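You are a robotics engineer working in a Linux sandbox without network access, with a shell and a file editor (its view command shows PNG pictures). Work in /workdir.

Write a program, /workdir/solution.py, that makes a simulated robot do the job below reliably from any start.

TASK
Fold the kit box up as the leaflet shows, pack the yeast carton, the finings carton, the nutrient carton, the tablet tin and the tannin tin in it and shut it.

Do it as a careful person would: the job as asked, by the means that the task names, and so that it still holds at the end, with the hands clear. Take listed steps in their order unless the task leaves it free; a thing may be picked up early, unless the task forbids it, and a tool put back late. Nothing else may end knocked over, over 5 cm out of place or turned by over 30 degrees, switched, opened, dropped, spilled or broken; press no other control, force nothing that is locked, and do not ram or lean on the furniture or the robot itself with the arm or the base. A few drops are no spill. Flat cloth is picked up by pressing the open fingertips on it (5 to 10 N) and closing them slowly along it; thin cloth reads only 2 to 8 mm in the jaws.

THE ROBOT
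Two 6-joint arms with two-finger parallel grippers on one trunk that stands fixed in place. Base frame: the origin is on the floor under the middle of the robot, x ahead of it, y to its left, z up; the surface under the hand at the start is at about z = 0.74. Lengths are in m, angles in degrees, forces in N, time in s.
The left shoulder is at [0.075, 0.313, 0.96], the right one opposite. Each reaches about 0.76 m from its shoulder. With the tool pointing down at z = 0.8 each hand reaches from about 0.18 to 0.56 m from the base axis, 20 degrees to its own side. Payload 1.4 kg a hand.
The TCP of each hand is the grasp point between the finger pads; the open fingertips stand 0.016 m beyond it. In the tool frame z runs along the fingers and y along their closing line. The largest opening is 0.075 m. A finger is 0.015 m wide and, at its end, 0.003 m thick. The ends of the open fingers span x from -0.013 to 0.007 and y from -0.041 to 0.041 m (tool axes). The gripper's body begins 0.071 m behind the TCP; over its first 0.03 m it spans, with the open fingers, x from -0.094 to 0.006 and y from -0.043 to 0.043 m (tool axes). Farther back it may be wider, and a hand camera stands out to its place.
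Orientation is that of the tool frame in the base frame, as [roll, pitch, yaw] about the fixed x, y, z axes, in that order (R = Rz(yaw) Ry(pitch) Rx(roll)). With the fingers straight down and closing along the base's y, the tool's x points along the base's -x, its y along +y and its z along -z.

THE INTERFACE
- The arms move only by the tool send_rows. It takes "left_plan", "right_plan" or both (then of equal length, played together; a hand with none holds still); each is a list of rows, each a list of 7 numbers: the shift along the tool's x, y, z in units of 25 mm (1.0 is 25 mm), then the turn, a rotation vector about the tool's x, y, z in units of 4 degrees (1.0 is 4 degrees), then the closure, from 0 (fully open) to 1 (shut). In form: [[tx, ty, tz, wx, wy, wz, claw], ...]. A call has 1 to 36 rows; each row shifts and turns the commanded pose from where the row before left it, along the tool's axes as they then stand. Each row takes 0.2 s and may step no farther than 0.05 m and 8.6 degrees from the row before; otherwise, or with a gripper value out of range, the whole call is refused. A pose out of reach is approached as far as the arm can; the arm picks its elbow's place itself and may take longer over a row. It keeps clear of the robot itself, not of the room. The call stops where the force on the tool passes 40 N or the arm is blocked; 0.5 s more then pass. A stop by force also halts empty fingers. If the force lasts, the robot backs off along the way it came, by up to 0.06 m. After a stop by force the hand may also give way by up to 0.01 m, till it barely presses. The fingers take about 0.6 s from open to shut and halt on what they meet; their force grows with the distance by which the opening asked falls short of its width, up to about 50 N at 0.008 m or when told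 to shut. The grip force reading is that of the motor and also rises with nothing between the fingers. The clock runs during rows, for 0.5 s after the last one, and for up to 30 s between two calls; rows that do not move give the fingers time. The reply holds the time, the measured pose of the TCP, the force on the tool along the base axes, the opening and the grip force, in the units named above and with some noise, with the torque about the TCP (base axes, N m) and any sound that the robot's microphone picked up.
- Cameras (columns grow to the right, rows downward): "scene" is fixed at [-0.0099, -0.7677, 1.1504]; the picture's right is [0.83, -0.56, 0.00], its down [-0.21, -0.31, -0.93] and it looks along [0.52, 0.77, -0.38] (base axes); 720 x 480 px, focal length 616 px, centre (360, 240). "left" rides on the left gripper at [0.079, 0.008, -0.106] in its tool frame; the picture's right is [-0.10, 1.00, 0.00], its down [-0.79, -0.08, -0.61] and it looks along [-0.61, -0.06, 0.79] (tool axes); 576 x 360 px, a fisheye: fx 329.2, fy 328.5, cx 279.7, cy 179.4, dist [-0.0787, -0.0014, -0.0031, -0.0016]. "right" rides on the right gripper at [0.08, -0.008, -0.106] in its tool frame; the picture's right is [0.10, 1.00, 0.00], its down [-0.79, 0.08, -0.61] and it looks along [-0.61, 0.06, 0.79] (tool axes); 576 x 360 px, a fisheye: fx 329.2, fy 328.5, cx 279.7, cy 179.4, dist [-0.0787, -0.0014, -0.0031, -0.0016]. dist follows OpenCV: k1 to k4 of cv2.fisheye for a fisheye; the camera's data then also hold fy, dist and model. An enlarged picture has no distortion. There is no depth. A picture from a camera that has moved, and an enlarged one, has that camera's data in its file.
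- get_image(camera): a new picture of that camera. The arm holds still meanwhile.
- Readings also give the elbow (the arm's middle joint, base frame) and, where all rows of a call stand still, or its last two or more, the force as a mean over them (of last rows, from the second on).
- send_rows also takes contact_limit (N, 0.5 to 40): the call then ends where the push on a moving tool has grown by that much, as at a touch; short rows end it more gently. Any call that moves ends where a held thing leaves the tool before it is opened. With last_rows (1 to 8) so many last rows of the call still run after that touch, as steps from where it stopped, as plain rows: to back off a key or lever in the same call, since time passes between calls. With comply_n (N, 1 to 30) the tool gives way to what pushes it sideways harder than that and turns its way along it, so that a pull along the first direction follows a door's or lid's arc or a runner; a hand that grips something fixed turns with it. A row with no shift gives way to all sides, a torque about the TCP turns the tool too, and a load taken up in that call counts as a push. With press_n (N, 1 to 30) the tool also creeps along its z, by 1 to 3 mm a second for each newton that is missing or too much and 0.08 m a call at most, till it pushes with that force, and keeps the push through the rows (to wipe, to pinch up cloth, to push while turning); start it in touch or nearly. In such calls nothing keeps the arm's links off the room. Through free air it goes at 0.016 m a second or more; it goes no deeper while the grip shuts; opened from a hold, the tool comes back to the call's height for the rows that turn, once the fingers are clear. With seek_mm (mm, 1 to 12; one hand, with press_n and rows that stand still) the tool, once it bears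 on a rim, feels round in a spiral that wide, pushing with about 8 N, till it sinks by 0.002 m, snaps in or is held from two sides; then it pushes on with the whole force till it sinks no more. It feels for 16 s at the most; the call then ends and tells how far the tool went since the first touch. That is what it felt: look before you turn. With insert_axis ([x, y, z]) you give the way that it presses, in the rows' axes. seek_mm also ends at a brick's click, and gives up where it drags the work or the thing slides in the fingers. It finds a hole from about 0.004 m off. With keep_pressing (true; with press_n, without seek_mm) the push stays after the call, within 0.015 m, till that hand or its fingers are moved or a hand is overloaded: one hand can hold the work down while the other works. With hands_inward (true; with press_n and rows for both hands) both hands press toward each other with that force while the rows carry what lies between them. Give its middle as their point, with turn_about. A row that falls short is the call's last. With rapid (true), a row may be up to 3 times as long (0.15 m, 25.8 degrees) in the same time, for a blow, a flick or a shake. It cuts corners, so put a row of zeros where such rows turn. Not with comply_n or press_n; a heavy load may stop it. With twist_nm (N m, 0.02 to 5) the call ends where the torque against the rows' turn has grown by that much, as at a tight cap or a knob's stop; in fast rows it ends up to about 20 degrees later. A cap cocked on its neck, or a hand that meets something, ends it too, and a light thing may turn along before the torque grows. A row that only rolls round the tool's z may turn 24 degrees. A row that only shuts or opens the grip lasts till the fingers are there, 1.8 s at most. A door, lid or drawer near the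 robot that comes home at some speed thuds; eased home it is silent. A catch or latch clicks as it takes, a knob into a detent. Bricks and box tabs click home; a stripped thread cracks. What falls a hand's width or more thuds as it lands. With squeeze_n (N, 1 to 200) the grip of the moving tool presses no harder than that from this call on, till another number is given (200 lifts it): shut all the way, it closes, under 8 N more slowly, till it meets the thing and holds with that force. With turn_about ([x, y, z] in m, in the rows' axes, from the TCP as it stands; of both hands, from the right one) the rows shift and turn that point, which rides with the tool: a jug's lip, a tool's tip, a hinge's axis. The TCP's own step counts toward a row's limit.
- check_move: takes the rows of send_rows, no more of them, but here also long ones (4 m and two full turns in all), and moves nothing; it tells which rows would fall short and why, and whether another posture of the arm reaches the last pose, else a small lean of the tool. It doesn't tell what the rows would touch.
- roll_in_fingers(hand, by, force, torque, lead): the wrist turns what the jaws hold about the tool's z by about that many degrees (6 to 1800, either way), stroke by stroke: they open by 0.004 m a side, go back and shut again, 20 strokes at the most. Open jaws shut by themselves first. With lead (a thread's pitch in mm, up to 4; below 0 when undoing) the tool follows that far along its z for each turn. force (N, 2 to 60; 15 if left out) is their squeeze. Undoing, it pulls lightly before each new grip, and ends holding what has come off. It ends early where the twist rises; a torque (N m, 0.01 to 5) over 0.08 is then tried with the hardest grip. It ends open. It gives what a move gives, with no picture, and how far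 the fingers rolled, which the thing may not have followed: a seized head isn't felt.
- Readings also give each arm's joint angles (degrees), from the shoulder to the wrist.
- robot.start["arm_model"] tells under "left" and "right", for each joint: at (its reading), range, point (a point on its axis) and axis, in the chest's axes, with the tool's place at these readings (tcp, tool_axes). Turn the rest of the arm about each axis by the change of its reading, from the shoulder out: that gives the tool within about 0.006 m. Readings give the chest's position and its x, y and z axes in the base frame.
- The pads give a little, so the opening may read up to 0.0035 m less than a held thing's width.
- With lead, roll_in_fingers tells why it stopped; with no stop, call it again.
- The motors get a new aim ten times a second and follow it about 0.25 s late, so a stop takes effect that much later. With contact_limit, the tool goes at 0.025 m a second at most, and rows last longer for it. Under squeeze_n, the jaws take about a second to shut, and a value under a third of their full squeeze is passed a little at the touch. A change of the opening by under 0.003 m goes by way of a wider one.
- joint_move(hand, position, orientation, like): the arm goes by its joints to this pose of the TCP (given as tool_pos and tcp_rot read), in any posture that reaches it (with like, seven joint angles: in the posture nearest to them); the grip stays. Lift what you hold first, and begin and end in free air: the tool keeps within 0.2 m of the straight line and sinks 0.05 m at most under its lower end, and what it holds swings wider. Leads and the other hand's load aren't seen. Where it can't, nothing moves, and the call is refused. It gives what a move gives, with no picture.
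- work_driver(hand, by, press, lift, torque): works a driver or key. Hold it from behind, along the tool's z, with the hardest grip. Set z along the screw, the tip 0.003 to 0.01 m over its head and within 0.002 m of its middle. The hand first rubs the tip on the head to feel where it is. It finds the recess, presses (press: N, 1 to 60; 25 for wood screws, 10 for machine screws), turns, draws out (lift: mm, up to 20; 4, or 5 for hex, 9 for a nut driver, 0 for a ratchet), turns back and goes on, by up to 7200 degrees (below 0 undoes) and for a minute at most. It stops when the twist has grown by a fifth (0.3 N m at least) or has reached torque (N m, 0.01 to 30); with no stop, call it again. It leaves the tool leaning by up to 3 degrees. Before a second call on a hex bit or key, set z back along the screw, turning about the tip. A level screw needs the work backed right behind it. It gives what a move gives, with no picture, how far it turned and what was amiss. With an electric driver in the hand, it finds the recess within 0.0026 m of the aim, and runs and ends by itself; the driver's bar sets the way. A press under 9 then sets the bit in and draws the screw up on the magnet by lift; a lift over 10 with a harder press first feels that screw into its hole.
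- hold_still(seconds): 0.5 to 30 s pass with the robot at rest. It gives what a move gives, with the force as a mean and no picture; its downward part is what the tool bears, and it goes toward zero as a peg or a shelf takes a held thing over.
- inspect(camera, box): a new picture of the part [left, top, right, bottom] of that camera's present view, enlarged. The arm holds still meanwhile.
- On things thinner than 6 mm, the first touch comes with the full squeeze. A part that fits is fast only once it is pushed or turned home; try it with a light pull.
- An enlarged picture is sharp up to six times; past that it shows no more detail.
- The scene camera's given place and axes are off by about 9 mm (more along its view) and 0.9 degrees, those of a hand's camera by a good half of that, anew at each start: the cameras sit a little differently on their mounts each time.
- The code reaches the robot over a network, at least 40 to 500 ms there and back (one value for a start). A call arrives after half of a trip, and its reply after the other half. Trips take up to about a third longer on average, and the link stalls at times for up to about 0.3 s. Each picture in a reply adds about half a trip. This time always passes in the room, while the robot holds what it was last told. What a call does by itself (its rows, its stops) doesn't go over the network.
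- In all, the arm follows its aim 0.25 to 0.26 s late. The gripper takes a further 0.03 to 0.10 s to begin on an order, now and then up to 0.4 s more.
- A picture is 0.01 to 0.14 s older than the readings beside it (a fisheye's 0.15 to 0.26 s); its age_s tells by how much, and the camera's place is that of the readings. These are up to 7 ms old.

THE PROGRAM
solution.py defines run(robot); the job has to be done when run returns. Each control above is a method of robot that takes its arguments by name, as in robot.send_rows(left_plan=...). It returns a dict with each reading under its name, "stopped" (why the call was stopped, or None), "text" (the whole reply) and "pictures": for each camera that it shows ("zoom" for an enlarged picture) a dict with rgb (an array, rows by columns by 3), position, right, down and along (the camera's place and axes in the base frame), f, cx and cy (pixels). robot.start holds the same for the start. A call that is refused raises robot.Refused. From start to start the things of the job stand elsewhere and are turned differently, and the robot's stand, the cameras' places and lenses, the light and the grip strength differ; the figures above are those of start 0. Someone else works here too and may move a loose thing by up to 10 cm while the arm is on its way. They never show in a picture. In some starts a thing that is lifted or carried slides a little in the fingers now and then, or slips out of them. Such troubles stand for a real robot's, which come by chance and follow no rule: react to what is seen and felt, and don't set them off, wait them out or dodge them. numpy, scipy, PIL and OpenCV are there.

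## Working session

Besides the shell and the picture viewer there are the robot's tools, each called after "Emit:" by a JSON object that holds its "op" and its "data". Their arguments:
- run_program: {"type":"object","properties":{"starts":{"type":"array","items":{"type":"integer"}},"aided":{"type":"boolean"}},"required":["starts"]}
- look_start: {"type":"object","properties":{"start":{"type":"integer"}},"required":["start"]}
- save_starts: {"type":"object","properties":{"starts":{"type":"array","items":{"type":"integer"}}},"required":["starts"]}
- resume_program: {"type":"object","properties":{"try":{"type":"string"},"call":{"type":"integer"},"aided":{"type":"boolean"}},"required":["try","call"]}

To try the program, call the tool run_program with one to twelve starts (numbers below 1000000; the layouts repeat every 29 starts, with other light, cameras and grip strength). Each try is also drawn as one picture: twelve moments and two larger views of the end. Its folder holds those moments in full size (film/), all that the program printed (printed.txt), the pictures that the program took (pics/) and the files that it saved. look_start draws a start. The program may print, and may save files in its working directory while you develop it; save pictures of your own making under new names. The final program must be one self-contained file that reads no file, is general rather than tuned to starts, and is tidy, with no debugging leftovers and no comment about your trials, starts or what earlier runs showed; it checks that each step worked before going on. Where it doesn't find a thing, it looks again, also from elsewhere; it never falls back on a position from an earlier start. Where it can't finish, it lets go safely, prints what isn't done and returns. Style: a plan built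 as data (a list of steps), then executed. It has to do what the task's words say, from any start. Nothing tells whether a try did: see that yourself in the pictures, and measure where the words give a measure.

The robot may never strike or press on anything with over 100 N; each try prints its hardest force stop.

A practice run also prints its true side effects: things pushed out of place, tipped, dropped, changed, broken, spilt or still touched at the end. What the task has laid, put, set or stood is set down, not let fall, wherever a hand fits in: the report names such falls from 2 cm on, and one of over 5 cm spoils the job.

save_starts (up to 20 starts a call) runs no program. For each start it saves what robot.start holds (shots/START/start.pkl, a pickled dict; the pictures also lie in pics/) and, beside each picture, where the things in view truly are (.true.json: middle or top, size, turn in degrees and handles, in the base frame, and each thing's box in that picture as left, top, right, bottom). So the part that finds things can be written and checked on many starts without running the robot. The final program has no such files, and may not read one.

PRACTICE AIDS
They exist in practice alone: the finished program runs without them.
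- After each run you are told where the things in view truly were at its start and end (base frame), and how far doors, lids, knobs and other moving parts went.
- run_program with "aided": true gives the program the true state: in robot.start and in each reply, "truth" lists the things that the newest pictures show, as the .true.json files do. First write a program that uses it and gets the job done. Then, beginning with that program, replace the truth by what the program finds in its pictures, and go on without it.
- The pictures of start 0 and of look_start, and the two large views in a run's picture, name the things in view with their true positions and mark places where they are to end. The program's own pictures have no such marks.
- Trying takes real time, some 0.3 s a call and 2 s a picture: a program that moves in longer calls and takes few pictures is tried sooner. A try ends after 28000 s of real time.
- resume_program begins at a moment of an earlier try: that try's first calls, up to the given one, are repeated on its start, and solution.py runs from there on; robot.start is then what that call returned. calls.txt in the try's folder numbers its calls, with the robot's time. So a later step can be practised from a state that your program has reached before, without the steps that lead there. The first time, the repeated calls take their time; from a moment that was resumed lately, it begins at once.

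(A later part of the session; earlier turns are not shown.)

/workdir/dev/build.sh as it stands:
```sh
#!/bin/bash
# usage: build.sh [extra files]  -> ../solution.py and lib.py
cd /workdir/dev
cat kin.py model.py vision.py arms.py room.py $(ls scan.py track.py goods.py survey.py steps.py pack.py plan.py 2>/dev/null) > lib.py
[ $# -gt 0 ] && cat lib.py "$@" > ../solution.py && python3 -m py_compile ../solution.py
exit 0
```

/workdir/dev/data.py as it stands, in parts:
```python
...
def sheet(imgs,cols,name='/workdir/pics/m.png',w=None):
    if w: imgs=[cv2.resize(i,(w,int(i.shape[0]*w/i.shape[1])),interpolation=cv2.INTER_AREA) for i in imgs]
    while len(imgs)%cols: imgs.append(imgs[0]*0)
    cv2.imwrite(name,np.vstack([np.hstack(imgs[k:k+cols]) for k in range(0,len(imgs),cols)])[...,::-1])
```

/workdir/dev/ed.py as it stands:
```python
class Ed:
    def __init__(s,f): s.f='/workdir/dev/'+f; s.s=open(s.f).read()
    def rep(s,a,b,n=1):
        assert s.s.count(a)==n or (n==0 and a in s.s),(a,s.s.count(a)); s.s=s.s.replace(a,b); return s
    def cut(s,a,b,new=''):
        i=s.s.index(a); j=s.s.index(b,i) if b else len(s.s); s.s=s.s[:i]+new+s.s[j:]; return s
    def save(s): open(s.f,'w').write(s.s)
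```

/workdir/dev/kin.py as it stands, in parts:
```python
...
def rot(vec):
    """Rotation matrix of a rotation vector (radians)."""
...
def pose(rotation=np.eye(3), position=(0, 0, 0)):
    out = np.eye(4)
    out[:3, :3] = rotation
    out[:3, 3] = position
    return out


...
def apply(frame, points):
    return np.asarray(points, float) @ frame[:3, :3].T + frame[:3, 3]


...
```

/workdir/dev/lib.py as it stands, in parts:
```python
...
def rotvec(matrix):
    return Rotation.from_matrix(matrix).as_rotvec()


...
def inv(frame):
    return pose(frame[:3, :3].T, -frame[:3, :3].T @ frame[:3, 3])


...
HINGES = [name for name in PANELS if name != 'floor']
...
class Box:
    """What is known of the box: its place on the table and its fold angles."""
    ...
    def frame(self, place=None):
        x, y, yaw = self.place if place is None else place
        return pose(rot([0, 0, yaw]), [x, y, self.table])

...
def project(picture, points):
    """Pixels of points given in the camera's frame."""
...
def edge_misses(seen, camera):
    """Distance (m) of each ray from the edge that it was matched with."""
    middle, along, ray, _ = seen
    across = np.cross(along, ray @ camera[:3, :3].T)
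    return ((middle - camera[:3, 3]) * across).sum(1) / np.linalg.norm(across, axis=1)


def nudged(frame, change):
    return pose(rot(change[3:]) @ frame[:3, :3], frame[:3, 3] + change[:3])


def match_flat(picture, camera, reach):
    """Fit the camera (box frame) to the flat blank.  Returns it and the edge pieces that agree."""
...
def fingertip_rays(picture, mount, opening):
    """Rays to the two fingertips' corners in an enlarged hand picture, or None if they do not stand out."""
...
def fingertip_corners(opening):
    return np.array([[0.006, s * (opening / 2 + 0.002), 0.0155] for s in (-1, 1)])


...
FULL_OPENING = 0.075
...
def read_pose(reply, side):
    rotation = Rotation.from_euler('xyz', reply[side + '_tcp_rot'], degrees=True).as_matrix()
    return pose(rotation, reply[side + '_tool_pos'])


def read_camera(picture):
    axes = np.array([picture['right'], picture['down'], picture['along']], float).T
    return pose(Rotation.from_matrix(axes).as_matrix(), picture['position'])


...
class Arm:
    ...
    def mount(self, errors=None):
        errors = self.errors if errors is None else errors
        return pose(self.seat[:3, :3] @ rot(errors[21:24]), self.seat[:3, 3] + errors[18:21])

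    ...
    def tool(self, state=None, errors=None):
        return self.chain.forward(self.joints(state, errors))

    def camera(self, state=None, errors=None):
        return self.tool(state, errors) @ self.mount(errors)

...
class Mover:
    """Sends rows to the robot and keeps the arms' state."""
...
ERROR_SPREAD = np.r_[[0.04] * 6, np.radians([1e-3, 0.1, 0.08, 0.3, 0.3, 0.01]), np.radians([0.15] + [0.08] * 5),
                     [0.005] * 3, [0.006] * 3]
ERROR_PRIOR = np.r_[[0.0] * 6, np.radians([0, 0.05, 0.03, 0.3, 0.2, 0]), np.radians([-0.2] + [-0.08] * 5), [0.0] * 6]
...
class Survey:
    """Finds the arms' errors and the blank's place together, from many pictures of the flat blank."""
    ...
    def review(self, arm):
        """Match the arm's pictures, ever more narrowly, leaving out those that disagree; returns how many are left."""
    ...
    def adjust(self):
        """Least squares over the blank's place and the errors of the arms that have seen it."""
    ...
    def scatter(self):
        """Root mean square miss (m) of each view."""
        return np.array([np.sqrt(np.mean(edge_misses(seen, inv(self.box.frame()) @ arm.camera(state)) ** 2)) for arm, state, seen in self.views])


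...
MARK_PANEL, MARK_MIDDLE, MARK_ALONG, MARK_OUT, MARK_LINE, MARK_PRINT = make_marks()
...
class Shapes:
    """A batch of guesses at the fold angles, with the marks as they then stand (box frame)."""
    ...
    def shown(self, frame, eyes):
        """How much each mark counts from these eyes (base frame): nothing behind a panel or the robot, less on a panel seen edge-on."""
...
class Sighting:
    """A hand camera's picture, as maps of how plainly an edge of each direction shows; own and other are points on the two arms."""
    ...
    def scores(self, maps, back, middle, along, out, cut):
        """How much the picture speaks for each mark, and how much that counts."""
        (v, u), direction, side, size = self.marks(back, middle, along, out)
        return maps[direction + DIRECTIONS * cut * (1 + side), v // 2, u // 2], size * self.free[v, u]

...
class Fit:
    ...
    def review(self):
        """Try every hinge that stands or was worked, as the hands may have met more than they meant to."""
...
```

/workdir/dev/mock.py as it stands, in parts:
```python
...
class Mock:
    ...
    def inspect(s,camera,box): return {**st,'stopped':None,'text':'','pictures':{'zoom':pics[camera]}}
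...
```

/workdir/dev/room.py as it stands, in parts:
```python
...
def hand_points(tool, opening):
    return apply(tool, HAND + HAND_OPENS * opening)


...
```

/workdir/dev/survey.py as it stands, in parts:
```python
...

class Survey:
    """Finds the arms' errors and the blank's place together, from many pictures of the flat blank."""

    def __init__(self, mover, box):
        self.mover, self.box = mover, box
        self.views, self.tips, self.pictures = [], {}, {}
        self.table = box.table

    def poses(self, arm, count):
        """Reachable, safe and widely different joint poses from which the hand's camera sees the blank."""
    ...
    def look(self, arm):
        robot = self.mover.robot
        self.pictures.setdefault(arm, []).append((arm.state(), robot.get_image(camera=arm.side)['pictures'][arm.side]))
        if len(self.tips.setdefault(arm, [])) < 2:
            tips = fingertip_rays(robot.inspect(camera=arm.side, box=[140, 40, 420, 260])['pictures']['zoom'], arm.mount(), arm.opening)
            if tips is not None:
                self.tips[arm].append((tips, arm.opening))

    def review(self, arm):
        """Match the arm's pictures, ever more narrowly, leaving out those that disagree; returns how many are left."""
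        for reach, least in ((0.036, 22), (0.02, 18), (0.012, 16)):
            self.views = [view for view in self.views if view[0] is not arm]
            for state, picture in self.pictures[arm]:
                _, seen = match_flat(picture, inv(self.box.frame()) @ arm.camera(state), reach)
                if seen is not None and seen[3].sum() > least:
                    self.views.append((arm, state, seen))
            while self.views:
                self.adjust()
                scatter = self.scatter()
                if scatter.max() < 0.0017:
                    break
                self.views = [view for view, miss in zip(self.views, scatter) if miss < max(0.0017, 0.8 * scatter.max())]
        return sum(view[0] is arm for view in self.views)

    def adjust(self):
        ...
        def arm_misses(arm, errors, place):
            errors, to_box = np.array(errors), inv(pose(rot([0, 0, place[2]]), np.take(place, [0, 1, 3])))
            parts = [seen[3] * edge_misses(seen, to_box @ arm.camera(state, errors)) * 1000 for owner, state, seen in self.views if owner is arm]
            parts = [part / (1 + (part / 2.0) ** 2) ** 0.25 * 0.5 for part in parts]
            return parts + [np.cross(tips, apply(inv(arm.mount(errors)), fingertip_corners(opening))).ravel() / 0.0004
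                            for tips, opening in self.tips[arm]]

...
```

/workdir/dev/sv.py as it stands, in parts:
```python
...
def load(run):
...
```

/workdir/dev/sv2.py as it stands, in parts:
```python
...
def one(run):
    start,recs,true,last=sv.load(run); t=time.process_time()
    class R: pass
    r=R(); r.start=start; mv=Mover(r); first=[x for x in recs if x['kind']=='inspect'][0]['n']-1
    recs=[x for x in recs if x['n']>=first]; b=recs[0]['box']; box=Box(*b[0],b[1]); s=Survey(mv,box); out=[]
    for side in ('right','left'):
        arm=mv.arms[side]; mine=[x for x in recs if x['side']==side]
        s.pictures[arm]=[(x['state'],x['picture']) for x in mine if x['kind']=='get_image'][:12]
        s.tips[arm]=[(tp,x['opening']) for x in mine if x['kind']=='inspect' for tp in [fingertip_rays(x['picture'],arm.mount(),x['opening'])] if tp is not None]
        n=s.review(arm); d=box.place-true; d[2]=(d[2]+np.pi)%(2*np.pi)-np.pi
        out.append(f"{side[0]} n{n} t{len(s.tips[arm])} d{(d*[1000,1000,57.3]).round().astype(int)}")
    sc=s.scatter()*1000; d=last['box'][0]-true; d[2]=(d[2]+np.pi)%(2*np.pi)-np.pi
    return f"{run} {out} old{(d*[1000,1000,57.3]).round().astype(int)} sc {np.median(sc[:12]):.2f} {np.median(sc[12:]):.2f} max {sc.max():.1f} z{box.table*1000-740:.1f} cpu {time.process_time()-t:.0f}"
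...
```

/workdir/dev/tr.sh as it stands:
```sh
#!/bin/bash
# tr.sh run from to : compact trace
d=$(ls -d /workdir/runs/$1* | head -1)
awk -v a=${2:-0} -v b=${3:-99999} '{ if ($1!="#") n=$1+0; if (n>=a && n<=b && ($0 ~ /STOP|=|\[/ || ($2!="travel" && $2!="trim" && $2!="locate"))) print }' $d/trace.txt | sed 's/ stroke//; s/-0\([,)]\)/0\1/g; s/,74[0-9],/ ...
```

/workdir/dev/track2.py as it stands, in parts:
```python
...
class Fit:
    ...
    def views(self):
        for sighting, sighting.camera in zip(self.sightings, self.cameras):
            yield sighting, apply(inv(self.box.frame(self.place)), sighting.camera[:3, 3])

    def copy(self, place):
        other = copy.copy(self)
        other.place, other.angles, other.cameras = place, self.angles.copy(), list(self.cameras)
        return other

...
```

```bash
cd /workdir/dev; cat > sv3.py <<'E'
import sys,glob,time,sv
from lib import *
np.set_printoptions(precision=1,suppress=True,linewidth=200)
for run in sys.argv[1:]:
    start,recs,true,last=sv.load(run)
    class R: pass
    r=R(); r.start=start; mv=Mover(r); first=[x for x in recs if x['kind']=='inspect'][0]['n']-1
    recs=[x for x in recs if x['n']>=first]; b=recs[0]['box']; box=Box(*b[0],b[1]); s=Survey(mv,box)
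    for side in ('right','left'):
        arm=mv.arms[side]; mine=[x for x in recs if x['side']==side]
        s.pictures[arm]=[(x['state'],x['picture']) for x in mine if x['kind']=='get_image'][:12]
        s.tips[arm]=[(tp,x['opening']) for x in mine if x['kind']=='inspect' for tp in [fingertip_rays(x['picture'],arm.mount(),x['opening'])] if tp is not None]
        if side=='right': s.review(arm); continue
        for state,p in s.pictures[arm]:
            cam=inv(box.frame())@arm.camera(state,ERROR_PRIOR); c2,seen=match_flat(p,cam,.036)
            if seen is not None and seen[3].sum()>22: s.views.append((arm,state,seen)); print(round(seen[3].sum()),(box.frame()[:3,:3]@(c2-cam)[:3,3]*1000).round(),box.frame()[:3,:3]@np.degrees(rotvec(c2[:3,:3]@cam[:3,:3].T)),np.degrees(state[0]).round(),state[2])
        for k in range(3):
            s.adjust(); print(run,s.scatter()*1000)
        e=arm.errors; print(np.degrees(e[:6]),np.degrees(e[6:12]),np.degrees(e[12:18]),e[18:21]*1000,np.degrees(e[21:]))
E
OMP_NUM_THREADS=1 python3 sv3.py 074_start15 074_start14
```

```text
26 [ 9.  1. 23.] [ 6.4  2.5 -1.2] [ 36.  55.  50.  63.  62. -12.] [ 1.  1. -1. -1. -1.  1.]
23 [75. -9. 38.] [-2.3 10.2 -1.1] [53. 57. 47. 54. 77. 60.] [ 1. -1.  1. -1.  1.  1.]
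34 [  4.   3. -12.] [ 2.5  1.5 -0.4] [ 44.  41.  69.  46.  71. -82.] [-1.  1. -1.  1. -1. -1.]
074_start15 [ 0.5  0.5  0.6  0.6  0.6  0.6  0.6  0.7  0.9  0.7  1.   0.9  5.  20.1  2.1]
074_start15 [ 0.5  0.5  0.6  0.6  0.6  0.6  0.6  0.7  0.9  0.7  1.   0.9  5.  20.1  2.1]
074_start15 [ 0.5  0.5  0.6  0.6  0.6  0.6  0.6  0.7  0.9  0.7  1.   0.9  5.  20.1  2.1]
[ 0.3 -1.4  3.3 -0.8  2.4 -2.6] [-0.  -0.2 -0.  -0.3  0.2  0. ] [-0.   0.3 -0.5  0.  -0.1 -0.1] [-8.6  6.8 15. ] [ 0.1 -1.3 -1.8]
33 [-10.   3.  -5.] [2.2 2.7 0.7] [ 34.  35.  78.  66.  64. -62.] [ 1.  1. -1. -1. -1. -1.]
41 [ -8.   3. -10.] [3.4 1.5 1. ] [ 63.  41.  66.  40.  86. -80.] [ 1.  1. -1. -1.  1. -1.]
41 [-6.  2. -8.] [3.4 0.  1.4] [ 78.  43.  61.  71. 112. -68.] [ 1.  1. -1.  1.  1.  1.]
23 [-21.  26.  -9.] [-1.8 -2.   1.7] [ 59.  20. 116.  13.  96. -96.] [-1.  1.  1. -1. -1. -1.]
49 [-5.  4. -3.] [2.  1.6 1.3] [43. 49. 62. 74. 76. -2.] [-1.  1. -1.  1.  1.  1.]
32 [-7.  6. -7.] [2.4 1.  1.2] [63. 32. 80. 50. 90.  2.] [ 1. -1.  1. -1.  1.  1.]
28 [-25.  25. -14.] [-1.1 -1.   2.6] [37. 37. 78. 68. 54. 35.] [-1.  1. -1.  1. -1.  1.]
24 [-28.  20. -30.] [-0.7 -3.1  1.5] [ 45.  10. 113.  38.  65.  72.] [ 1. -1.  1. -1.  1.  1.]
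42 [ -6.   7. -18.] [ 2.3 -0.3  1.3] [ 64.  47.  60.  48.  92. 104.] [ 1.  1. -1.  1.  1.  1.]
35 [-5.  6. -9.] [2.2 1.2 1. ] [56. 65. 38. 59. 62. 28.] [-1.  1. -1.  1. -1. -1.]
074_start14 [0.6 0.5 1.5 0.9 1.2 1.2 1.4 1.3 0.7 1.1 1.5 0.9 1.8 1.6 1.1 3.4 1.4 1.5 3.5 2.  3.4 2.6]
074_start14 [0.6 0.5 1.5 0.9 1.2 1.2 1.4 1.3 0.7 1.1 1.5 0.9 1.8 1.6 1.1 3.4 1.4 1.5 3.5 2.  3.4 2.6]
074_start14 [0.6 0.5 1.5 0.9 1.2 1.2 1.4 1.3 0.7 1.1 1.5 0.9 1.8 1.6 1.1 3.4 1.4 1.5 3.5 2.  3.4 2.6]
[-0.2 -2.7  2.4  1.2  0.7 -2.1] [-0.   0.3  0.1  0.6  0.7 -0. ] [-0.1 -0.2  0.  -0.1 -0.3 -0. ] [-12.3   3.5  10. ] [ 0.9  0.2 -3.4]
```

```bash
cd /workdir/dev; python3 sv.py 074_start15 | cut -c1-100; cp ../pics/m.png ../pics/m1.png
```

```text
[ 0.43080902 -0.27259188  3.04887855] [ 0.434      -0.269       3.05432619] 0.7391030165626431 [-1.9
33 22 [-8. -4. 21.] [-5.6 -2.9 -1.2]
36 16 [ 9. 21.  5.] [-1.6 -0.4  0.7]
39 16 [ 21. -23. -33.] [2.1 0.9 2.3]
41 22 [-70.   5.  33.] [ 2.7 -8.5 -1. ]
43 None [ 10. -29.   0.] [-0.  -0.  -1.5]
45 None [ 22. -33.   0.] [-0.  -0.  -1.5]
47 31 [ -6.  -5. -13.] [-3.5 -3.1 -1.1]
49 14 [-63.  20. -39.] [ 3.1 -0.1 -2.5]
51 10 [  4. -33.  14.] [-1.8  1.2  1.4]
53 33 [ -5.  -3. -12.] [-2.4 -1.9 -0.5]
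55 21 [  4. -14. -25.] [-0.9 -1.8  1.1]
57 16 [  1. -31. -13.] [3.5 2.7 0. ]
```

View /workdir/pics/m1.png

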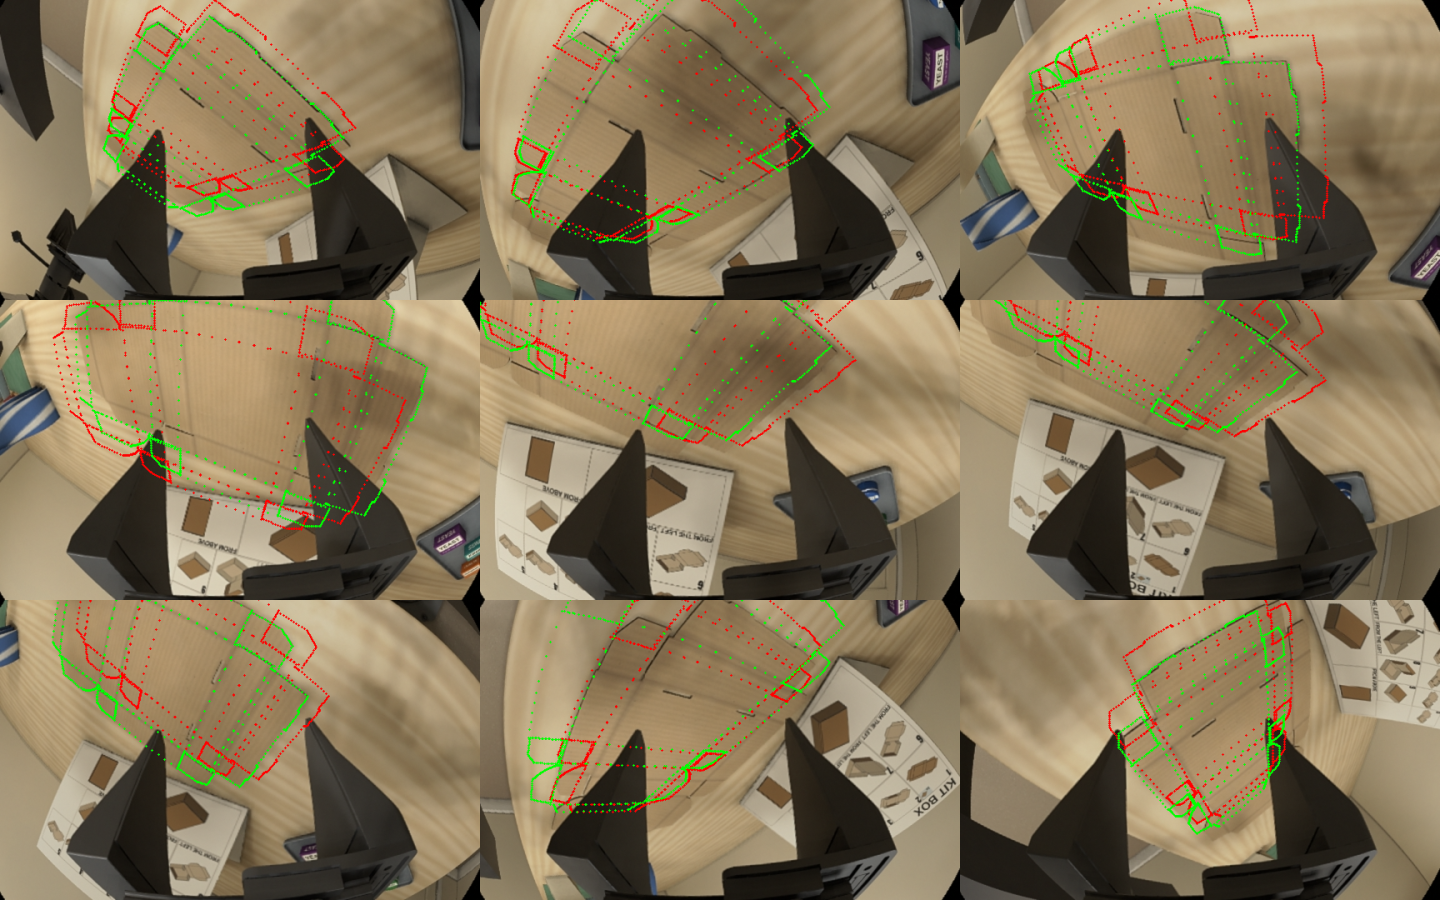

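```bash
cd /workdir/dev; sed -n 1,50p room.py; python3 - <<'E'
from ed import Ed
e=Ed('survey.py')
e.rep('''class Survey:
''','''def aim_at_blank(picture, camera, frame, hand_cloud):
    """The camera, turned so that the flat blank's edges fall best on the picture's."""
    sighting, shape, back = Sighting(picture, camera, hand_cloud, np.zeros((0, 3))), Shapes(np.zeros(len(HINGES))), inv(camera) @ frame
    use = np.flatnonzero(shape.shown(frame, camera[:3, 3])[0])
    turns = np.radians(list(itertools.product(*[np.linspace(-9, 9, 17)] * 2, np.linspace(-8, 8, 9))))
    middles = apply(back, shape.middle[0, use]) @ Rotation.from_rotvec(turns).as_matrix()
    each, size = sighting.scores(sighting.coarse, np.eye(4), middles, shape.along[0, use] @ back[:3, :3].T, shape.out[0, use] @ back[:3, :3].T, ~MARK_LINE[use])
    return camera @ pose(rot(turns[np.argmax((each * size).sum(1))]))


class Survey:
''')
e.rep("""                _, seen = match_flat(picture, inv(self.box.frame()) @ arm.camera(state), reach)
                if seen is not None and seen[3].sum() > least:
                    self.views.append((arm, state, seen))
""","""                camera, frame = arm.camera(state), self.box.frame()
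                if wide:
                    camera = aim_at_blank(picture, camera, frame, hand_points(arm.tool(state), FULL_OPENING))
                seen = match_flat(picture, inv(frame) @ camera, reach)[1]
                if seen is not None and seen[3].sum() > least:
                    self.views.append((arm, state, seen))
""")
e.rep("for reach, least in ((0.036, 22), (0.02, 18), (0.012, 16)):","for wide, reach, least in ((True, 0.016, 22), (False, 0.02, 18), (False, 0.012, 16)):")
e.save()
E
./build.sh; time OMP_NUM_THREADS=1 python3 sv2.py 074 073_start9 073_start1
```

```text
# ---------------------------------------------------------------- room to move
# A finger from its end on: place along the tool's z, its back along x, its thickness
FINGER = np.array([(0.016, -0.007, 0.003), (0.0, -0.018, 0.008), (-0.015, -0.028, 0.012), (-0.03, -0.04, 0.016),
                   (-0.045, -0.06, 0.02), (-0.052, -0.094, 0.02), (-0.065, -0.094, 0.023)])


def make_hand(spacing):
    """Points on the hand (tool frame), and the way each goes as the jaws open."""
    def row(a, b):
        return np.linspace(a, b, 2 + int(np.abs(np.subtract(a, b)).max() / spacing))
    rows = np.unique(np.vstack([row(a, b) for a, b in zip(FINGER, FINGER[1:])]).round(6), axis=0)
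    finger = np.array([(x, y, z) for z, back, thick in rows for x in row(back, 0.007) for y in (0.0, thick)])
    body = list(itertools.product(row(-0.094, 0.006), row(-0.043, 0.043), (-0.071, -0.101)))
    body += itertools.product(row(0.025, 0.098), (-0.02, 0.02), (-0.09, -0.125))
    body += [(-0.044 + 0.034 * np.cos(a), 0.034 * np.sin(a), z) for a in np.arange(6) * np.pi / 3 for z in (-0.13, -0.165)]
    return (np.vstack([finger, finger * [1, -1, 1], body]),
            np.outer([0.5] * len(finger) + [-0.5] * len(finger) + [0.0] * len(body), [0, 1, 0]))


HAND, HAND_OPENS = make_hand(0.036)
SKIN, SKIN_OPENS = make_hand(0.012)
LINKS = np.array([[1 - s, s, 0, 0] for s in (0.5, 0.75)] + [[0, 1 - s, s, 0] for s in np.linspace(0, 1, 6)]
                 + [[0, 0, 0.5, 0.5], [0, 0, 0, 1]])
BOARD = np.array([[-0.3, -0.455, 0.825], [0.155, 0.455, 0.882]])      # the robot's own shoulder board
CELL = 0.005
GRID = np.stack(np.meshgrid(np.arange(0.0, 0.9, CELL), np.arange(-0.8, 0.7, CELL), indexing='ij'), -1)
GIRTH = np.r_[np.zeros(len(HAND)), np.full(len(LINKS), 0.038)]


def hand_points(tool, opening):
    return apply(tool, HAND + HAND_OPENS * opening)


def skin_points(ways):
    return np.vstack([apply(way.tool, SKIN + SKIN_OPENS * way.opening) for way in ways])


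def finger_edges(tool, opening):
    """Points close together along the fingers' outer edges."""
    rows = np.vstack([np.linspace(a, b, 8, endpoint=False) for a, b in zip(FINGER[:4], FINGER[1:])])
    return apply(tool, [(x, side * (opening / 2 + thick), z) for z, back, thick in rows for x in (back, 0.007) for side in (1, -1)])


def footprint(box):
    """Points round the parts of the box that lie low, in the base frame."""
    points = []
    for name, frame in panel_frames(box.angles).items():
        outline = np.c_[PANELS[name][3], np.zeros(len(PANELS[name][3]))]
074_start11 [r n12 t2 d[3 2 1], l n12 t2 d[ 4 -3  0]] old[3 2 1] sc 0.64 0.66 max 1.1 z-2.2 cpu 18
074_start14 [r n12 t2 d[-13   1   0], l n5 t2 d[-12   0   0]] old[-13   1   0] sc 0.91 1.29 max 1.4 z-3.2 cpu 24
074_start15 [r n12 t2 d[-3 -4  0], l n3 t2 d[ -2 -18  -2]] old[-3 -4  0] sc 0.58 0.67 max 1.1 z-0.8 cpu 29
074_start16 [r n12 t2 d[-9 -5  0], l n12 t2 d[-10  -2   0]] old[-9 -4  0] sc 0.73 0.74 max 1.2 z0.3 cpu 17
074_start17 [r n12 t2 d[12  5  1], l n12 t2 d[11  7  1]] old[12  5  1] sc 0.65 0.80 max 1.2 z-0.4 cpu 17
074_start18 [r n12 t2 d[-7 -2  0], l n11 t2 d[-8  0  0]] old[-7 -2  0] sc 0.75 0.92 max 1.6 z0.1 cpu 20
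074_start19 [r n11 t2 d[-4  3  1], l n12 t2 d[-4 -1  0]] old[-4  3  1] sc 0.62 0.67 max 1.4 z-0.2 cpu 17
074_start2 [r n12 t2 d[-9  0  0], l n6 t2 d[-5 -4 -1]] old[-8  0  0] sc 0.66 0.97 max 1.5 z0.0 cpu 25
074_start20 [r n12 t2 d[-14   3   1], l n12 t2 d[ -3 -13  -2]] old[-14   3   1] sc 0.76 0.77 max 1.2 z-0.8 cpu 17
074_start4 [r n12 t2 d[-17   3   0], l n12 t2 d[-15  -2   0]] old[-17   3   0] sc 0.92 0.63 max 1.5 z2.3 cpu 17
074_start5 [r n12 t2 d[12  4  0], l n12 t2 d[10 14  2]] old[12  4  0] sc 0.70 0.88 max 1.5 z1.2 cpu 17
074_start8 [r n12 t2 d[11  0  0], l n12 t2 d[9 5 1]] old[11  0  0] sc 0.53 0.84 max 1.2 z-0.9 cpu 17
073_start9 [r n8 t3 d[-2  6  0], l n12 t2 d[ 0  1 -1]] old[0 4 0] sc 1.12 0.76 max 1.5 z-2.2 cpu 19
073_start1 [r n12 t2 d[-17  -2   0], l n12 t2 d[-17  -2   0]] old[-18  -2   0] sc 0.80 1.08 max 1.7 z3.5 cpu 19
073_start10 [r n12 t2 d[0 5 0], l n12 t2 d[ 0  1 -1]] old[0 5 0] sc 0.89 0.85 max 1.3 z-1.7 cpu 19
073_start13 [r n12 t2 d[-6  1  0], l n12 t2 d[-6 -2 -1]] old[-6  1  0] sc 0.66 0.83 max 1.3 z-0.3 cpu 19
real	2m48.953s
user	5m5.862s
sys	0m11.220s
```

```bash
cd /workdir/dev; cat > sv4.py <<'E'
import sys,glob,time,sv,pickle
from lib import *
np.set_printoptions(precision=1,suppress=True,linewidth=200)
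for run in sys.argv[1:]:
    start,recs,true,last=sv.load(run); items=pickle.load(open(f'/workdir/runs/{run}/log.pkl','rb'))
    class R: pass
    r=R(); r.start=start; mv=Mover(r); arm=mv.arms['left']; box=Box(*last['box'][0],last['box'][1]); F=box.frame(); V=[]
    for x in recs:
        if x['side']!='left' or x['kind']!='get_image': continue
        state,p=x['state'],x['picture']; cam=arm.camera(state,ERROR_PRIOR); c1=aim_at_blank(p,cam,F,hand_points(arm.tool(state),.075))
        c2,seen=match_flat(p,inv(F)@c1,.016); c2=F@c2; a,b=items[x['n']-1][2],items[x['n']][2]
        w=0 if seen is None else round(seen[3].sum())
        print(w,((c2-cam)[:3,3]*1000).round(),np.degrees(rotvec(c2[:3,:3]@cam[:3,:3].T)),np.degrees(state[0]).round(),state[2].astype(int),p.get('age_s'),((read_camera(p)-read_pose(a,'left')@arm.seat)[:3,3]*1000))
        if w>22: V.append((state,seen))
    for free in (0,1):
        sp=np.r_[ERROR_SPREAD*np.r_[[2]*6,[1]*18],np.array([.03]*3+[.05]*3)*(free+1e-4)]
        def ms(x,per=False):
            B=inv(nudged(F,x[24:])); P=[s[3]*edge_misses(s,B@arm.camera(st,x[:24]))*1000 for st,s in V]
            if per: return np.array([np.sqrt(np.mean(p**2)) for p in P])
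            return np.concatenate([p/(1+(p/2)**2)**.25*.5 for p in P]+[(x-np.r_[ERROR_PRIOR,[0]*6])/sp])
        x=least_squares(ms,np.r_[ERROR_PRIOR,[0]*6],x_scale=sp).x; e=x
        print(ms(x,True)); print('  ',np.degrees(e[:6]),np.degrees(e[6:12]),np.degrees(e[12:18]),e[18:21]*1000,np.degrees(e[21:24]),x[24:27]*1000,np.degrees(x[27:]))
E
OMP_NUM_THREADS=1 python3 sv4.py 074_start15 074_start2
```

```text
36 [ 4.  4. -4.] [ 2.5  2.4 -0.8] [ 36.  55.  50.  63.  62. -12.] [ 1  1 -1 -1 -1  1] 0.207 [ 0.8  0.4 -0.7]
47 [ 6. 11. -5.] [ 4.1  2.7 -1. ] [51. 70. 22. 74. 94.  5.] [ 1  1 -1  1  1  1] 0.196 [ 0.7 -0.2 -0.2]
31 [-0.  1.  3.] [ 7.1  3.5 -1.1] [43. 72. 23. 74. 61. 28.] [-1  1 -1  1 -1  1] 0.215 [-0.9  1.5 -3.9]
40 [17. -7. 23.] [-2.7 -3.  -1.2] [53. 57. 47. 54. 77. 60.] [ 1 -1  1 -1  1  1] 0.193 [ 0.2 -0.7 -0.3]
26 [  6.  10. -13.] [ 4.1  2.7 -0.9] [ 57.  65.  28.  70. 105.  86.] [ 1  1 -1  1  1  1] 0.211 [-0.7  0.2 -0.5]
25 [  7.   8. -18.] [ 5.   2.3 -0.8] [ 65.  40.  70.  45. 112.  91.] [ 1 -1  1 -1  1  1] 0.211 [-1.1 -0.5 -0.6]
32 [  7.   4. -13.] [ 3.8  2.8 -1.2] [51. 24. 88. 40. 80. 79.] [-1 -1  1 -1 -1 -1] 0.198 [-1.   0.4 -0.5]
42 [12.  9. -6.] [ 4.9  1.3 -0.6] [ 67.  45.  65.  49. 114.  10.] [ 1  1 -1  1  1 -1] 0.19 [0.3 0.2 0.1]
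34 [ 12.   4. -11.] [ 4.   1.4 -0.9] [ 60.  19. 111.  15. 102. -53.] [-1 -1  1 -1 -1 -1] 0.21 [ 0.8 -0.5  0.8]
36 [  5.   3. -12.] [ 2.5  1.7 -0.5] [ 44.  41.  69.  46.  71. -82.] [-1  1 -1  1 -1 -1] 0.207 [ 1.3 -1.  -0. ]
38 [  3.   1. -15.] [ 3.3  1.2 -0.6] [ 53.  62.  27.  67.  81. -98.] [ 1  1 -1  1  1 -1] 0.196 [ 1.1 -2.1  4.9]
36 [ 12.  -2. -17.] [ 4.   0.1 -1.3] [ 72.  71.  26.  45. 101. -88.] [ 1  1  1 -1  1  1] 0.216 [ 0.5 -0.6 -1.6]
[ 1.1  0.8  8.  43.4  2.1  0.8  1.4  0.5  1.1  1.1  0.7  0.6]
   [-0.9  2.8 -2.7  4.5 -0.4 -1.9] [-0.  -0.1 -0.   0.5  0.1 -0. ] [-0.2 -0.   0.1  0.1 -0.1 -0.2] [ 0.3 -0.3 10.4] [0.2 0.5 0.4] [-0. -0. -0.] [ 0. -0.  0.]
[ 1.1  0.9  7.6 43.7  1.9  0.9  1.3  0.4  1.1  1.2  0.7  0.6]
   [-0.7  3.8 -2.7  4.5 -0.4 -1.6] [-0.  -0.1 -0.   0.4  0.2 -0. ] [-0.2 -0.   0.1  0.1 -0.1 -0.2] [ 0.3 -0.   9.3] [0.2 0.4 0.4] [-4.   1.  -8.8] [0.6 0.5 0. ]
30 [-5.  3. -4.] [ 2.2  0.1 -3. ] [ 35. -15. 133.  44.  80. -41.] [ 1 -1  1 -1 -1 -1] 0.255 [-1.1  0.1 -0.1]
36 [ 0.  4. -3.] [ 2.3  0.1 -3.8] [54. 27. 87. 68. 93.  9.] [ 1  1 -1  1  1  1] 0.251 [-0.7 -0.5 -0.5]
31 [-4.  2. -5.] [ 1.1 -0.6 -3.2] [24. 37. 98. 50. 62. 41.] [-1  1  1 -1 -1  1] 0.254 [ 0.8  0.4 -0.7]
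35 [-4.  3. -9.] [ 1.4 -0.8 -3.3] [42. 63. 53. 70. 59. 78.] [ 1  1 -1  1 -1  1] 0.259 [ 0.9  0.5 -0.6]
39 [ -5.   7. -19.] [ 4.4 -1.5 -3.3] [ 62.  38.  78.  40.  91. 107.] [ 1 -1  1 -1  1  1] 0.256 [0.5 0.6 0. ]
18 [-21.   1.  -2.] [ 3.7  4.  -2.8] [ 71.  53.  48.  64. 108. 101.] [ 1  1 -1  1  1 -1] 0.256 [0.3 0.6 0.1]
31 [ -2.   4. -14.] [ 3.9 -1.  -2.6] [ 46.  21. 120.  14.  72.  87.] [-1 -1  1 -1 -1 -1] 0.249 [-0.2  1.4 -0.3]
37 [-1.  1. -4.] [ 3.5 -0.9 -3.2] [ 70.  59.  35.  66. 101. -40.] [ 1  1 -1  1  1 -1] 0.254 [-1.2  0.9 -0.6]
34 [-1.  0. -3.] [ 1.8  0.4 -3.6] [ 48.  61.  45.  77.  71. -63.] [-1  1  1  1 -1 -1] 0.255 [-1.3  0.6  0. ]
41 [-3. -2. -7.] [ 4.8  0.1 -3.4] [ 76.  30.  83.  62. 113. -64.] [ 1 -1  1 -1  1 -1] 0.233 [-1.8  1.1 -0.5]
30 [-4.  1. -1.] [ 2.   0.6 -3.5] [ 40.  38.  87.  52.  71. -70.] [-1  1  1 -1 -1 -1] 0.231 [-1.3  0.6 -0.2]
44 [ -1.  -1. -10.] [ 4.2 -0.5 -3.2] [ 65.  13. 116.  14.  98. -88.] [ 1 -1  1 -1  1 -1] 0.253 [-1.4  1.7 -0.4]
[0.7 1.1 1.4 0.5 0.9 0.8 0.3 0.7 0.6 0.5 0.9]
   [-0.2  0.5  0.3  1.8  0.7 -3.7] [ 0.   0.1  0.   0.4  0.2 -0. ] [-0.2 -0.3 -0.  -0.1 -0.2 -0.1] [-3.1 -6.2  2.9] [-0.3  0.1  0.2] [-0. -0.  0.] [-0.  0.  0.]
[0.6 0.4 0.9 0.4 0.4 0.7 0.6 0.6 0.6 0.6 0.5]
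   [ 0.1  1.1  0.3  2.   0.2 -3. ] [0.  0.  0.  0.2 0.3 0. ] [-0.2 -0.2  0.  -0.2 -0.2 -0.1] [-1.9 -5.   2. ] [-0.5  0.   0.1] [-4.9 -0.8 -1.3] [-0.2  1.5  0.4]
```

```bash
cd /workdir/dev; cat > sv5.py <<'E'
import sys,glob,time,sv,pickle,data
from lib import *
np.set_printoptions(precision=1,suppress=True,linewidth=200); imgs=[]
for d in sorted(glob.glob('/workdir/runs/074*'))+sorted(glob.glob('/workdir/runs/073*')):
    run=d.split('/')[-1]; start,recs,true,last=sv.load(run)
    class R: pass
    r=R(); r.start=start; mv=Mover(r); o=[]
    for x in recs:
        if x['kind']!='inspect': continue
        arm=mv.arms[x['side']]; t=fingertip_rays(x['picture'],arm.mount(),x['opening'])
        if t is None: o.append(x['side'][0]+'-'); continue
        c=apply(inv(arm.mount()),fingertip_corners(x['opening'])); e=((t/t[:,2:]-c/c[:,2:])[:,:2]*c[:,2:]*1000).ravel(); o.append(x['side'][0]+str(e.round().astype(int)))
        if np.abs(e).max()>6:
            im=x['picture']['rgb'].copy()
            for p in project(x['picture'],t): cv2.circle(im,(int(p[0]),int(p[1])),6,(255,0,0),2)
            imgs.append(im)
    print(run,*o)
data.sheet(imgs[:8],4,w=330)
E
OMP_NUM_THREADS=1 python3 sv5.py
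```

```text
074_start11 r[ 1  0 -3 -1] r- r[ 1 -1 -3 -1] l- l[-3 -4 -1 -4] l[-3 -4 -1 -4]
074_start14 r[2 0 2 0] r[2 0 2 0] l[-18 -16   0   0] l[-2 -1  0  0]
074_start15 r[-1 -3  0 -3] r[-1 -3  0 -2] l[-2  3  0  3] l[-17  -3   0   3]
074_start16 r[-3 -1 -6 -2] r[-3 -1 -6 -2] l[-3 -3 -1 -3] l[-3 -3 -1 -3]
074_start17 r- r[ 6 -2 10 -1] r[ 6 -2 10 -1] l[3 6 2 6] l[3 6 2 6]
074_start18 r[ 0 -3 -2 -3] r[ 0 -3 -2 -3] l[-2 -8  5 -8] l[-2 -8  5 -8]
074_start19 r[ 1 -4  1 -4] r[ 1 -4  1 -4] l[-4  1 -5  1] l[-4  1 -5  1]
074_start2 r[-10  -9  -5  -8] r[-10  -9  -5  -8] l[-18 -12   6  -1] l[ 4  0  6 -1]
074_start20 r[ 0  2 -5  2] r[ 0  2 -5  2] l[ 3 -3  0 -3] l[ 3 -3  0 -3]
074_start4 r[1 0 1 0] r- r[1 1 1 0] l[0 4 4 3] l[0 4 4 3]
074_start5 r[ 3 -3 -2 -4] r[ 3 -3 -2 -4] l[-4 -1  0 -2] l[-4 -1  0 -2]
074_start8 r[-3  0  2  0] r[-3  0  2  0] l[-6 -5 -9 -5] l[-6 -5 -9 -5]
073_start0 r[ 1 -2  1 -2] r[ 1 -2  1 -2] l[ 6 -3  3 -2] l[ 6 -3  3 -2]
073_start1 r[-1 -7 -3 -7] r[-1 -7 -3 -7] l[-2  3 -2  2] l[-2  3 -2  3]
073_start10 r[-2  6  1  6] r[-2  6  1  6] l- l[2 7 1 8] l[2 7 1 8]
073_start13 r[1 3 1 3] r[1 3 1 3] l[-4  3 -3  4] l[-4  3 -3  4]
073_start3 r[0 9 0 8] r[0 9 0 8] l[ 2 -1  0 -1] l- l[ 2 -1  0 -1]
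073_start6 r[-3 -1 -1  0] r[-3 -1 -1  0] l[0 5 5 4] l[0 5 5 4]
073_start7 r[ 3 -1  4 -1] r[ 3 -1  4  0] l[-3 -1 -2 -2] l[-3 -1 -2 -2]
073_start9 r[-2  5 -1  5] r[-12 -15  -1   5] r[-2  5 -1  4] l[-6  2 -3  1] l[-6  2 -3  1]
```

View /workdir/pics/m.png

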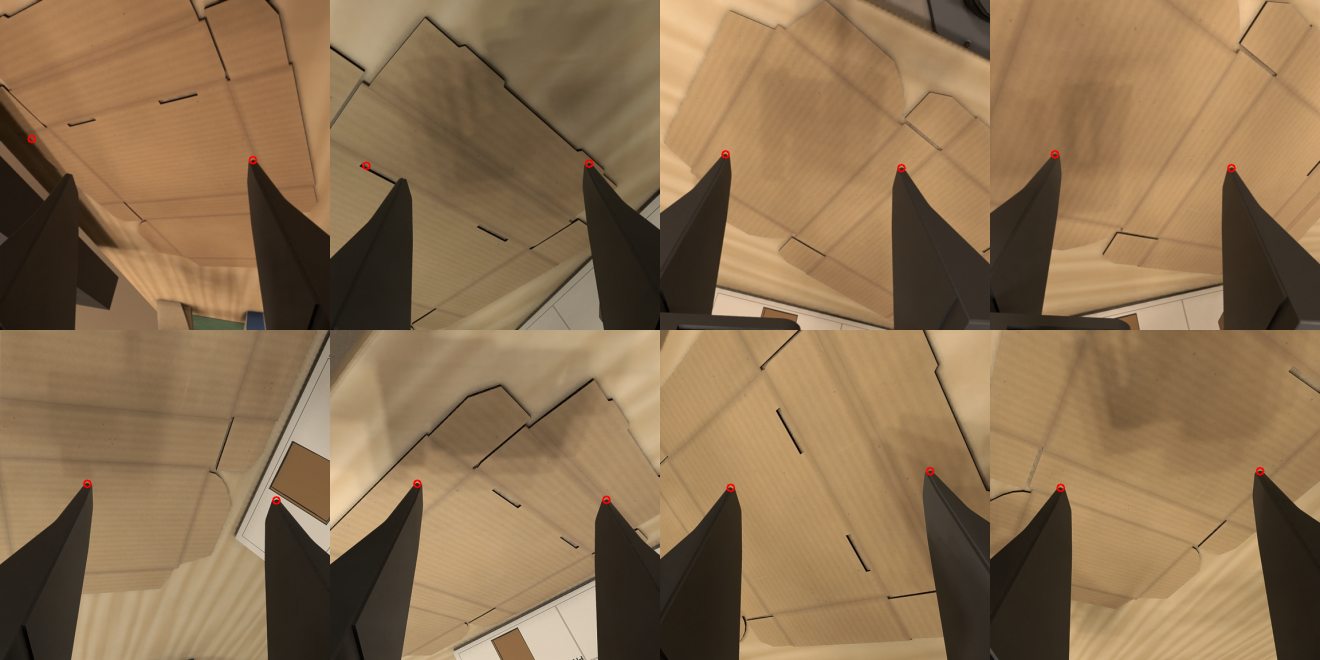

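```bash
cd /workdir/dev; python3 - <<'E'
from ed import Ed
e=Ed('survey.py')
e.rep("""        if len(self.tips.setdefault(arm, [])) < 2:
            tips = fingertip_rays(robot.inspect(camera=arm.side, box=[140, 40, 420, 260])['pictures']['zoom'], arm.mount(), arm.opening)
            if tips is not None:
                self.tips[arm].append((tips, arm.opening))
""","""        if not self.fingertips(arm):
            tips = fingertip_rays(robot.inspect(camera=arm.side, box=[140, 40, 420, 260])['pictures']['zoom'], arm.mount(), arm.opening)
            if tips is not None:
                self.tips.setdefault(arm, []).append((tips, arm.opening))

    def fingertips(self, arm):
        \"\"\"Two sightings of the fingertips that agree, as one alone may be misled by something dark behind them.\"\"\"
        return next((pair for pair in itertools.combinations(self.tips.get(arm, []), 2) if np.abs(pair[0][0] - pair[1][0]).max() < 0.007), ())
""")
e.rep("for tips, opening in self.tips[arm]]","for tips, opening in self.fingertips(arm)]")
e.save()
E
sed -i 's/        n=s.review(arm);/        s.tips[arm]=s.tips[arm] if s.fingertips(arm) else [min(s.tips[arm],key=lambda t:np.abs(np.cross(t[0],apply(inv(arm.mount()),fingertip_corners(t[1])))).max())]*2\n        n=s.review(arm);/' sv2.py; ./build.sh; (OMP_NUM_THREADS=1 python3 sv2.py 074_start14 074_start15 074_start2 073_start9 > /tmp/sv2.out 2>&1 &) ; ./tr.sh 074_start18 184 285 170 | grep -v "sight\| view" | head -90
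```

```text
# fit 0.65 True []
# err [0 1 1] 
# {box: (381, -178, 742, 169.0, 0), front ear+: 68.9, side+: 69.5, front ear-: -1.0, side-: 79.5, back ear-: -1.1}
# STEP 2 turn an ear in front ear- 62
# arrange [0.02] [0.15] [-40. -60.   0.] 20.00
187 take_wall R(-105,-5,25) m(1,-1,2) z(11,0) F(-1,0,1) o30.1 g0
189 squeeze R(-107,-6,23) m(-3,-3,-1) z(11,0) F(2,1,1) o2.8 g16
190 slide R(-108,-4,24) m(2,2,-2) z(12,1) F(-3,0,0) o2.8 g16 box=338,-242,-171,0 side-=79
192 leave_wal R(-107,-3,21) m(2,3,-2) z(12,1) F(0,0,1) o29.5 g0
193 leave_wal R(-119,-4,72) m(0,2,-1) z(11,1) F(1,0,-2) o29.5 g0
# fit 0.44 True []
# err [ 1 -1  0] 
# pair -0.09 -0.05 0.01
# front ear- right (False, 1, (0, 90), np.float64(20.0)) 0.04
# hold {kind: (left, 45, 0, 1)} 0.15 [ -12. -110.    5.]
201 hold_down L(-8,-112,0) m(5,-2,-6) z(1,44) F(1,-5,14) o0.0 g46
202 hold_down L(-8,-112,-1) m(5,-2,-6) z(1,44) F(3,-6,15) o0.0 g46
204 turn_ear R(-114,-129,17) m(-3,0,1) z(3,-20) F(-2,-1,2) o34.4 g0
205 turn_ear R(-64,-116,14) m(11,0,-5) z(6,-19) F(1,-1,1) o34.4 g1 fe-=35 side-=84
206 turn_ear R(-48,-105,15) m(-6,-10,0) z(-10,-20) F(-1,-5,1) o33.9 g2 box=411,-289,-135,1 front=-3 fe-=57 side-=94
207 turn_ear R(-109,-123,78) m(-1,-4,2) z(-10,-19) F(0,0,0) o33.4 g0 front=-1 fe-=23 side-=79
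208 let_up L(-64,-186,66) m(-1,2,2) z(27,34) F(1,2,-1) o0.0 g46
# fit 0.56 True []
# err [2 0 0] 
# arrange [0.03] [0.14] [-40.  30.   0.] -40.00
215 take_wall R(-108,2,24) m(-1,0,0) z(12,0) F(-1,0,1) o30.1 g0
218 squeeze R(-108,0,23) m(-1,0,0) z(11,0) F(-2,1,-1) o2.5 g16
219 slide R(-107,0,24) m(0,1,-3) z(12,0) F(-4,0,0) o2.4 g20 box=372,-261,-175,0
220 leave_wal R(-105,-2,20) m(1,0,-4) z(12,0) F(-1,0,0) o30.8 g0
221 leave_wal R(-116,-1,73) m(0,0,0) z(11,0) F(1,0,-2) o30.8 g0
# fit 0.61 True []
# err [1 2 0] 
# pair -0.01 -0.01 -0.00
# front ear- right (False, 1, (25, 90), np.float64(20.0)) 0.04
# hold {kind: (left, 32, 30, 1)} 0.15 [ -10.39 -171.      5.  ]
229 hold_down L(-4,-176,-3) m(6,-4,-8) z(-14,26) F(1,-1,15) o0.0 g46
231 turn_ear R(-90,-130,20) m(-1,-2,1) z(3,-20) F(0,0,1) o33.6 g0
232 turn_ear R(-53,-114,21) m(-2,-12,0) z(1,-23) F(0,-6,-3) o36.5 g15 box=398,-262,-167,2 front=-8 fe-=48 side-=92 back=2
233 turn_ear R(-66,-120,18) m(-39,-30,4) z(-7,-20) F(0,0,1) o34.2 g0 box=434,-302,-145,0 fe-=38 side-=84 front=0 back=0 STOP row 6 (right hand): the held thing left
234 turn_ear L(-101,-247,-6) m(8,-5,-11) z(3,31) F(0,1,14) o0.0 g46 R(-62,-121,13) m(-1,0,-2) z(-8,-18) F(1,-2,0) o34.2 g0 box=434,-345,-141,0 fe-=40 side-=82
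235 turn_ear R(-109,-154,76) m(-3,-1,0) z(-7,-19) F(0,0,-1) o34.2 g0 box=440,-337,-143,0 fe-=20 side-=77
236 let_up L(-82,-267,57) m(3,0,-4) z(3,31) F(0,2,-1) o0.0 g46
# fit 0.49 True []
# err [2 1 0] 
# arrange [-0.27] [0.15] [-100.   60.    0.] -30.00
243 take_wall R(-118,-8,21) m(6,-4,-2) z(14,29) F(0,1,1) o30.0 g0 box=431,-351,-142,0 side-=62
244 trim R(-120,-4,21) m(5,0,-2) z(13,30) F(-2,1,-1) o30.0 g0 side-=64
246 squeeze R(-109,-2,26) m(10,3,2) z(14,31) F(-1,0,0) o2.5 g15 box=434,-347,-143,0 side-=74
247 slide R(-108,-3,26) m(7,5,0) z(12,31) F(-3,0,1) o2.7 g21 box=334,-282,-175,0 side-=76
248 trim R(-108,-4,26) m(7,2,-1) z(12,31) F(-2,1,0) o2.7 g21 box=333,-280,-175,0
249 leave_wal R(-106,-12,22) m(9,-5,-2) z(12,29) F(0,0,1) o30.5 g0
250 leave_wal R(-125,-37,68) m(-1,-4,2) z(12,29) F(1,0,-1) o30.5 g0
# fit 0.57 True []
# err [1 1 1] 
# pair -0.04 -0.03 -0.03
# front ear- right (False, 1, (0, 55), np.float64(20.0)) 0.02
# hold {kind: (left, 45, 0, -1)} 0.15 [  12. -165.    5.]
257 hold_down L(18,-165,3) m(5,0,-2) z(1,45) F(0,-1,8) o0.0 g46
258 reseat joint_move
# hold failed [-8.25  2.49 -5.29]
259 let_up L(14,-194,71) m(-7,2,6) z(0,45) F(-2,2,-1) o0.0 g46
# fit 0.70 True []
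# err [-2  3  1] 
# pair -0.11 -0.11 -0.03
# front ear- right (False, 1, (0, 55), np.float64(20.0)) 0.03
# hold {kind: (left, 32, 30, 1)} 0.15 [ -10.39 -171.      5.  ]
267 hold_down L(0,-176,-1) m(6,-2,-6) z(-15,27) F(2,0,15) o0.0 g34
268 reseat joint_move
# hold failed [-4.13  1.38 -4.14]
269 let_up L(5,-189,75) m(-2,4,7) z(-16,28) F(-1,2,-1) o0.0 g35
# fit 0.51 True []
# err [1 1 1] 
# pair -0.10 -0.09 -0.03
# front ear- right (False, 1, (0, 55), np.float64(20.0)) 0.02
# hold {kind: (left, 45, 0, -1)} 0.15 [  12. -165.    5.]
278 hold_down L(17,-168,2) m(3,-2,-4) z(0,44) F(1,-1,13) o0.2 g34
279 reseat joint_move
# hold failed [-4.77  4.38 -5.53]
280 let_up L(17,-196,67) m(-2,1,2) z(0,44) F(-1,2,-1) o0.2 g34
284 reseat joint_move
# fit 0.45 True []
# err [0 1 0] 
# {box: (333, -280, 742, -175.0, 0), front ear+: 68.8, side+: 69.0, front ear-: 20.1, side-: 76.0, back ear-: -1.0, wing+: 0.3}
```

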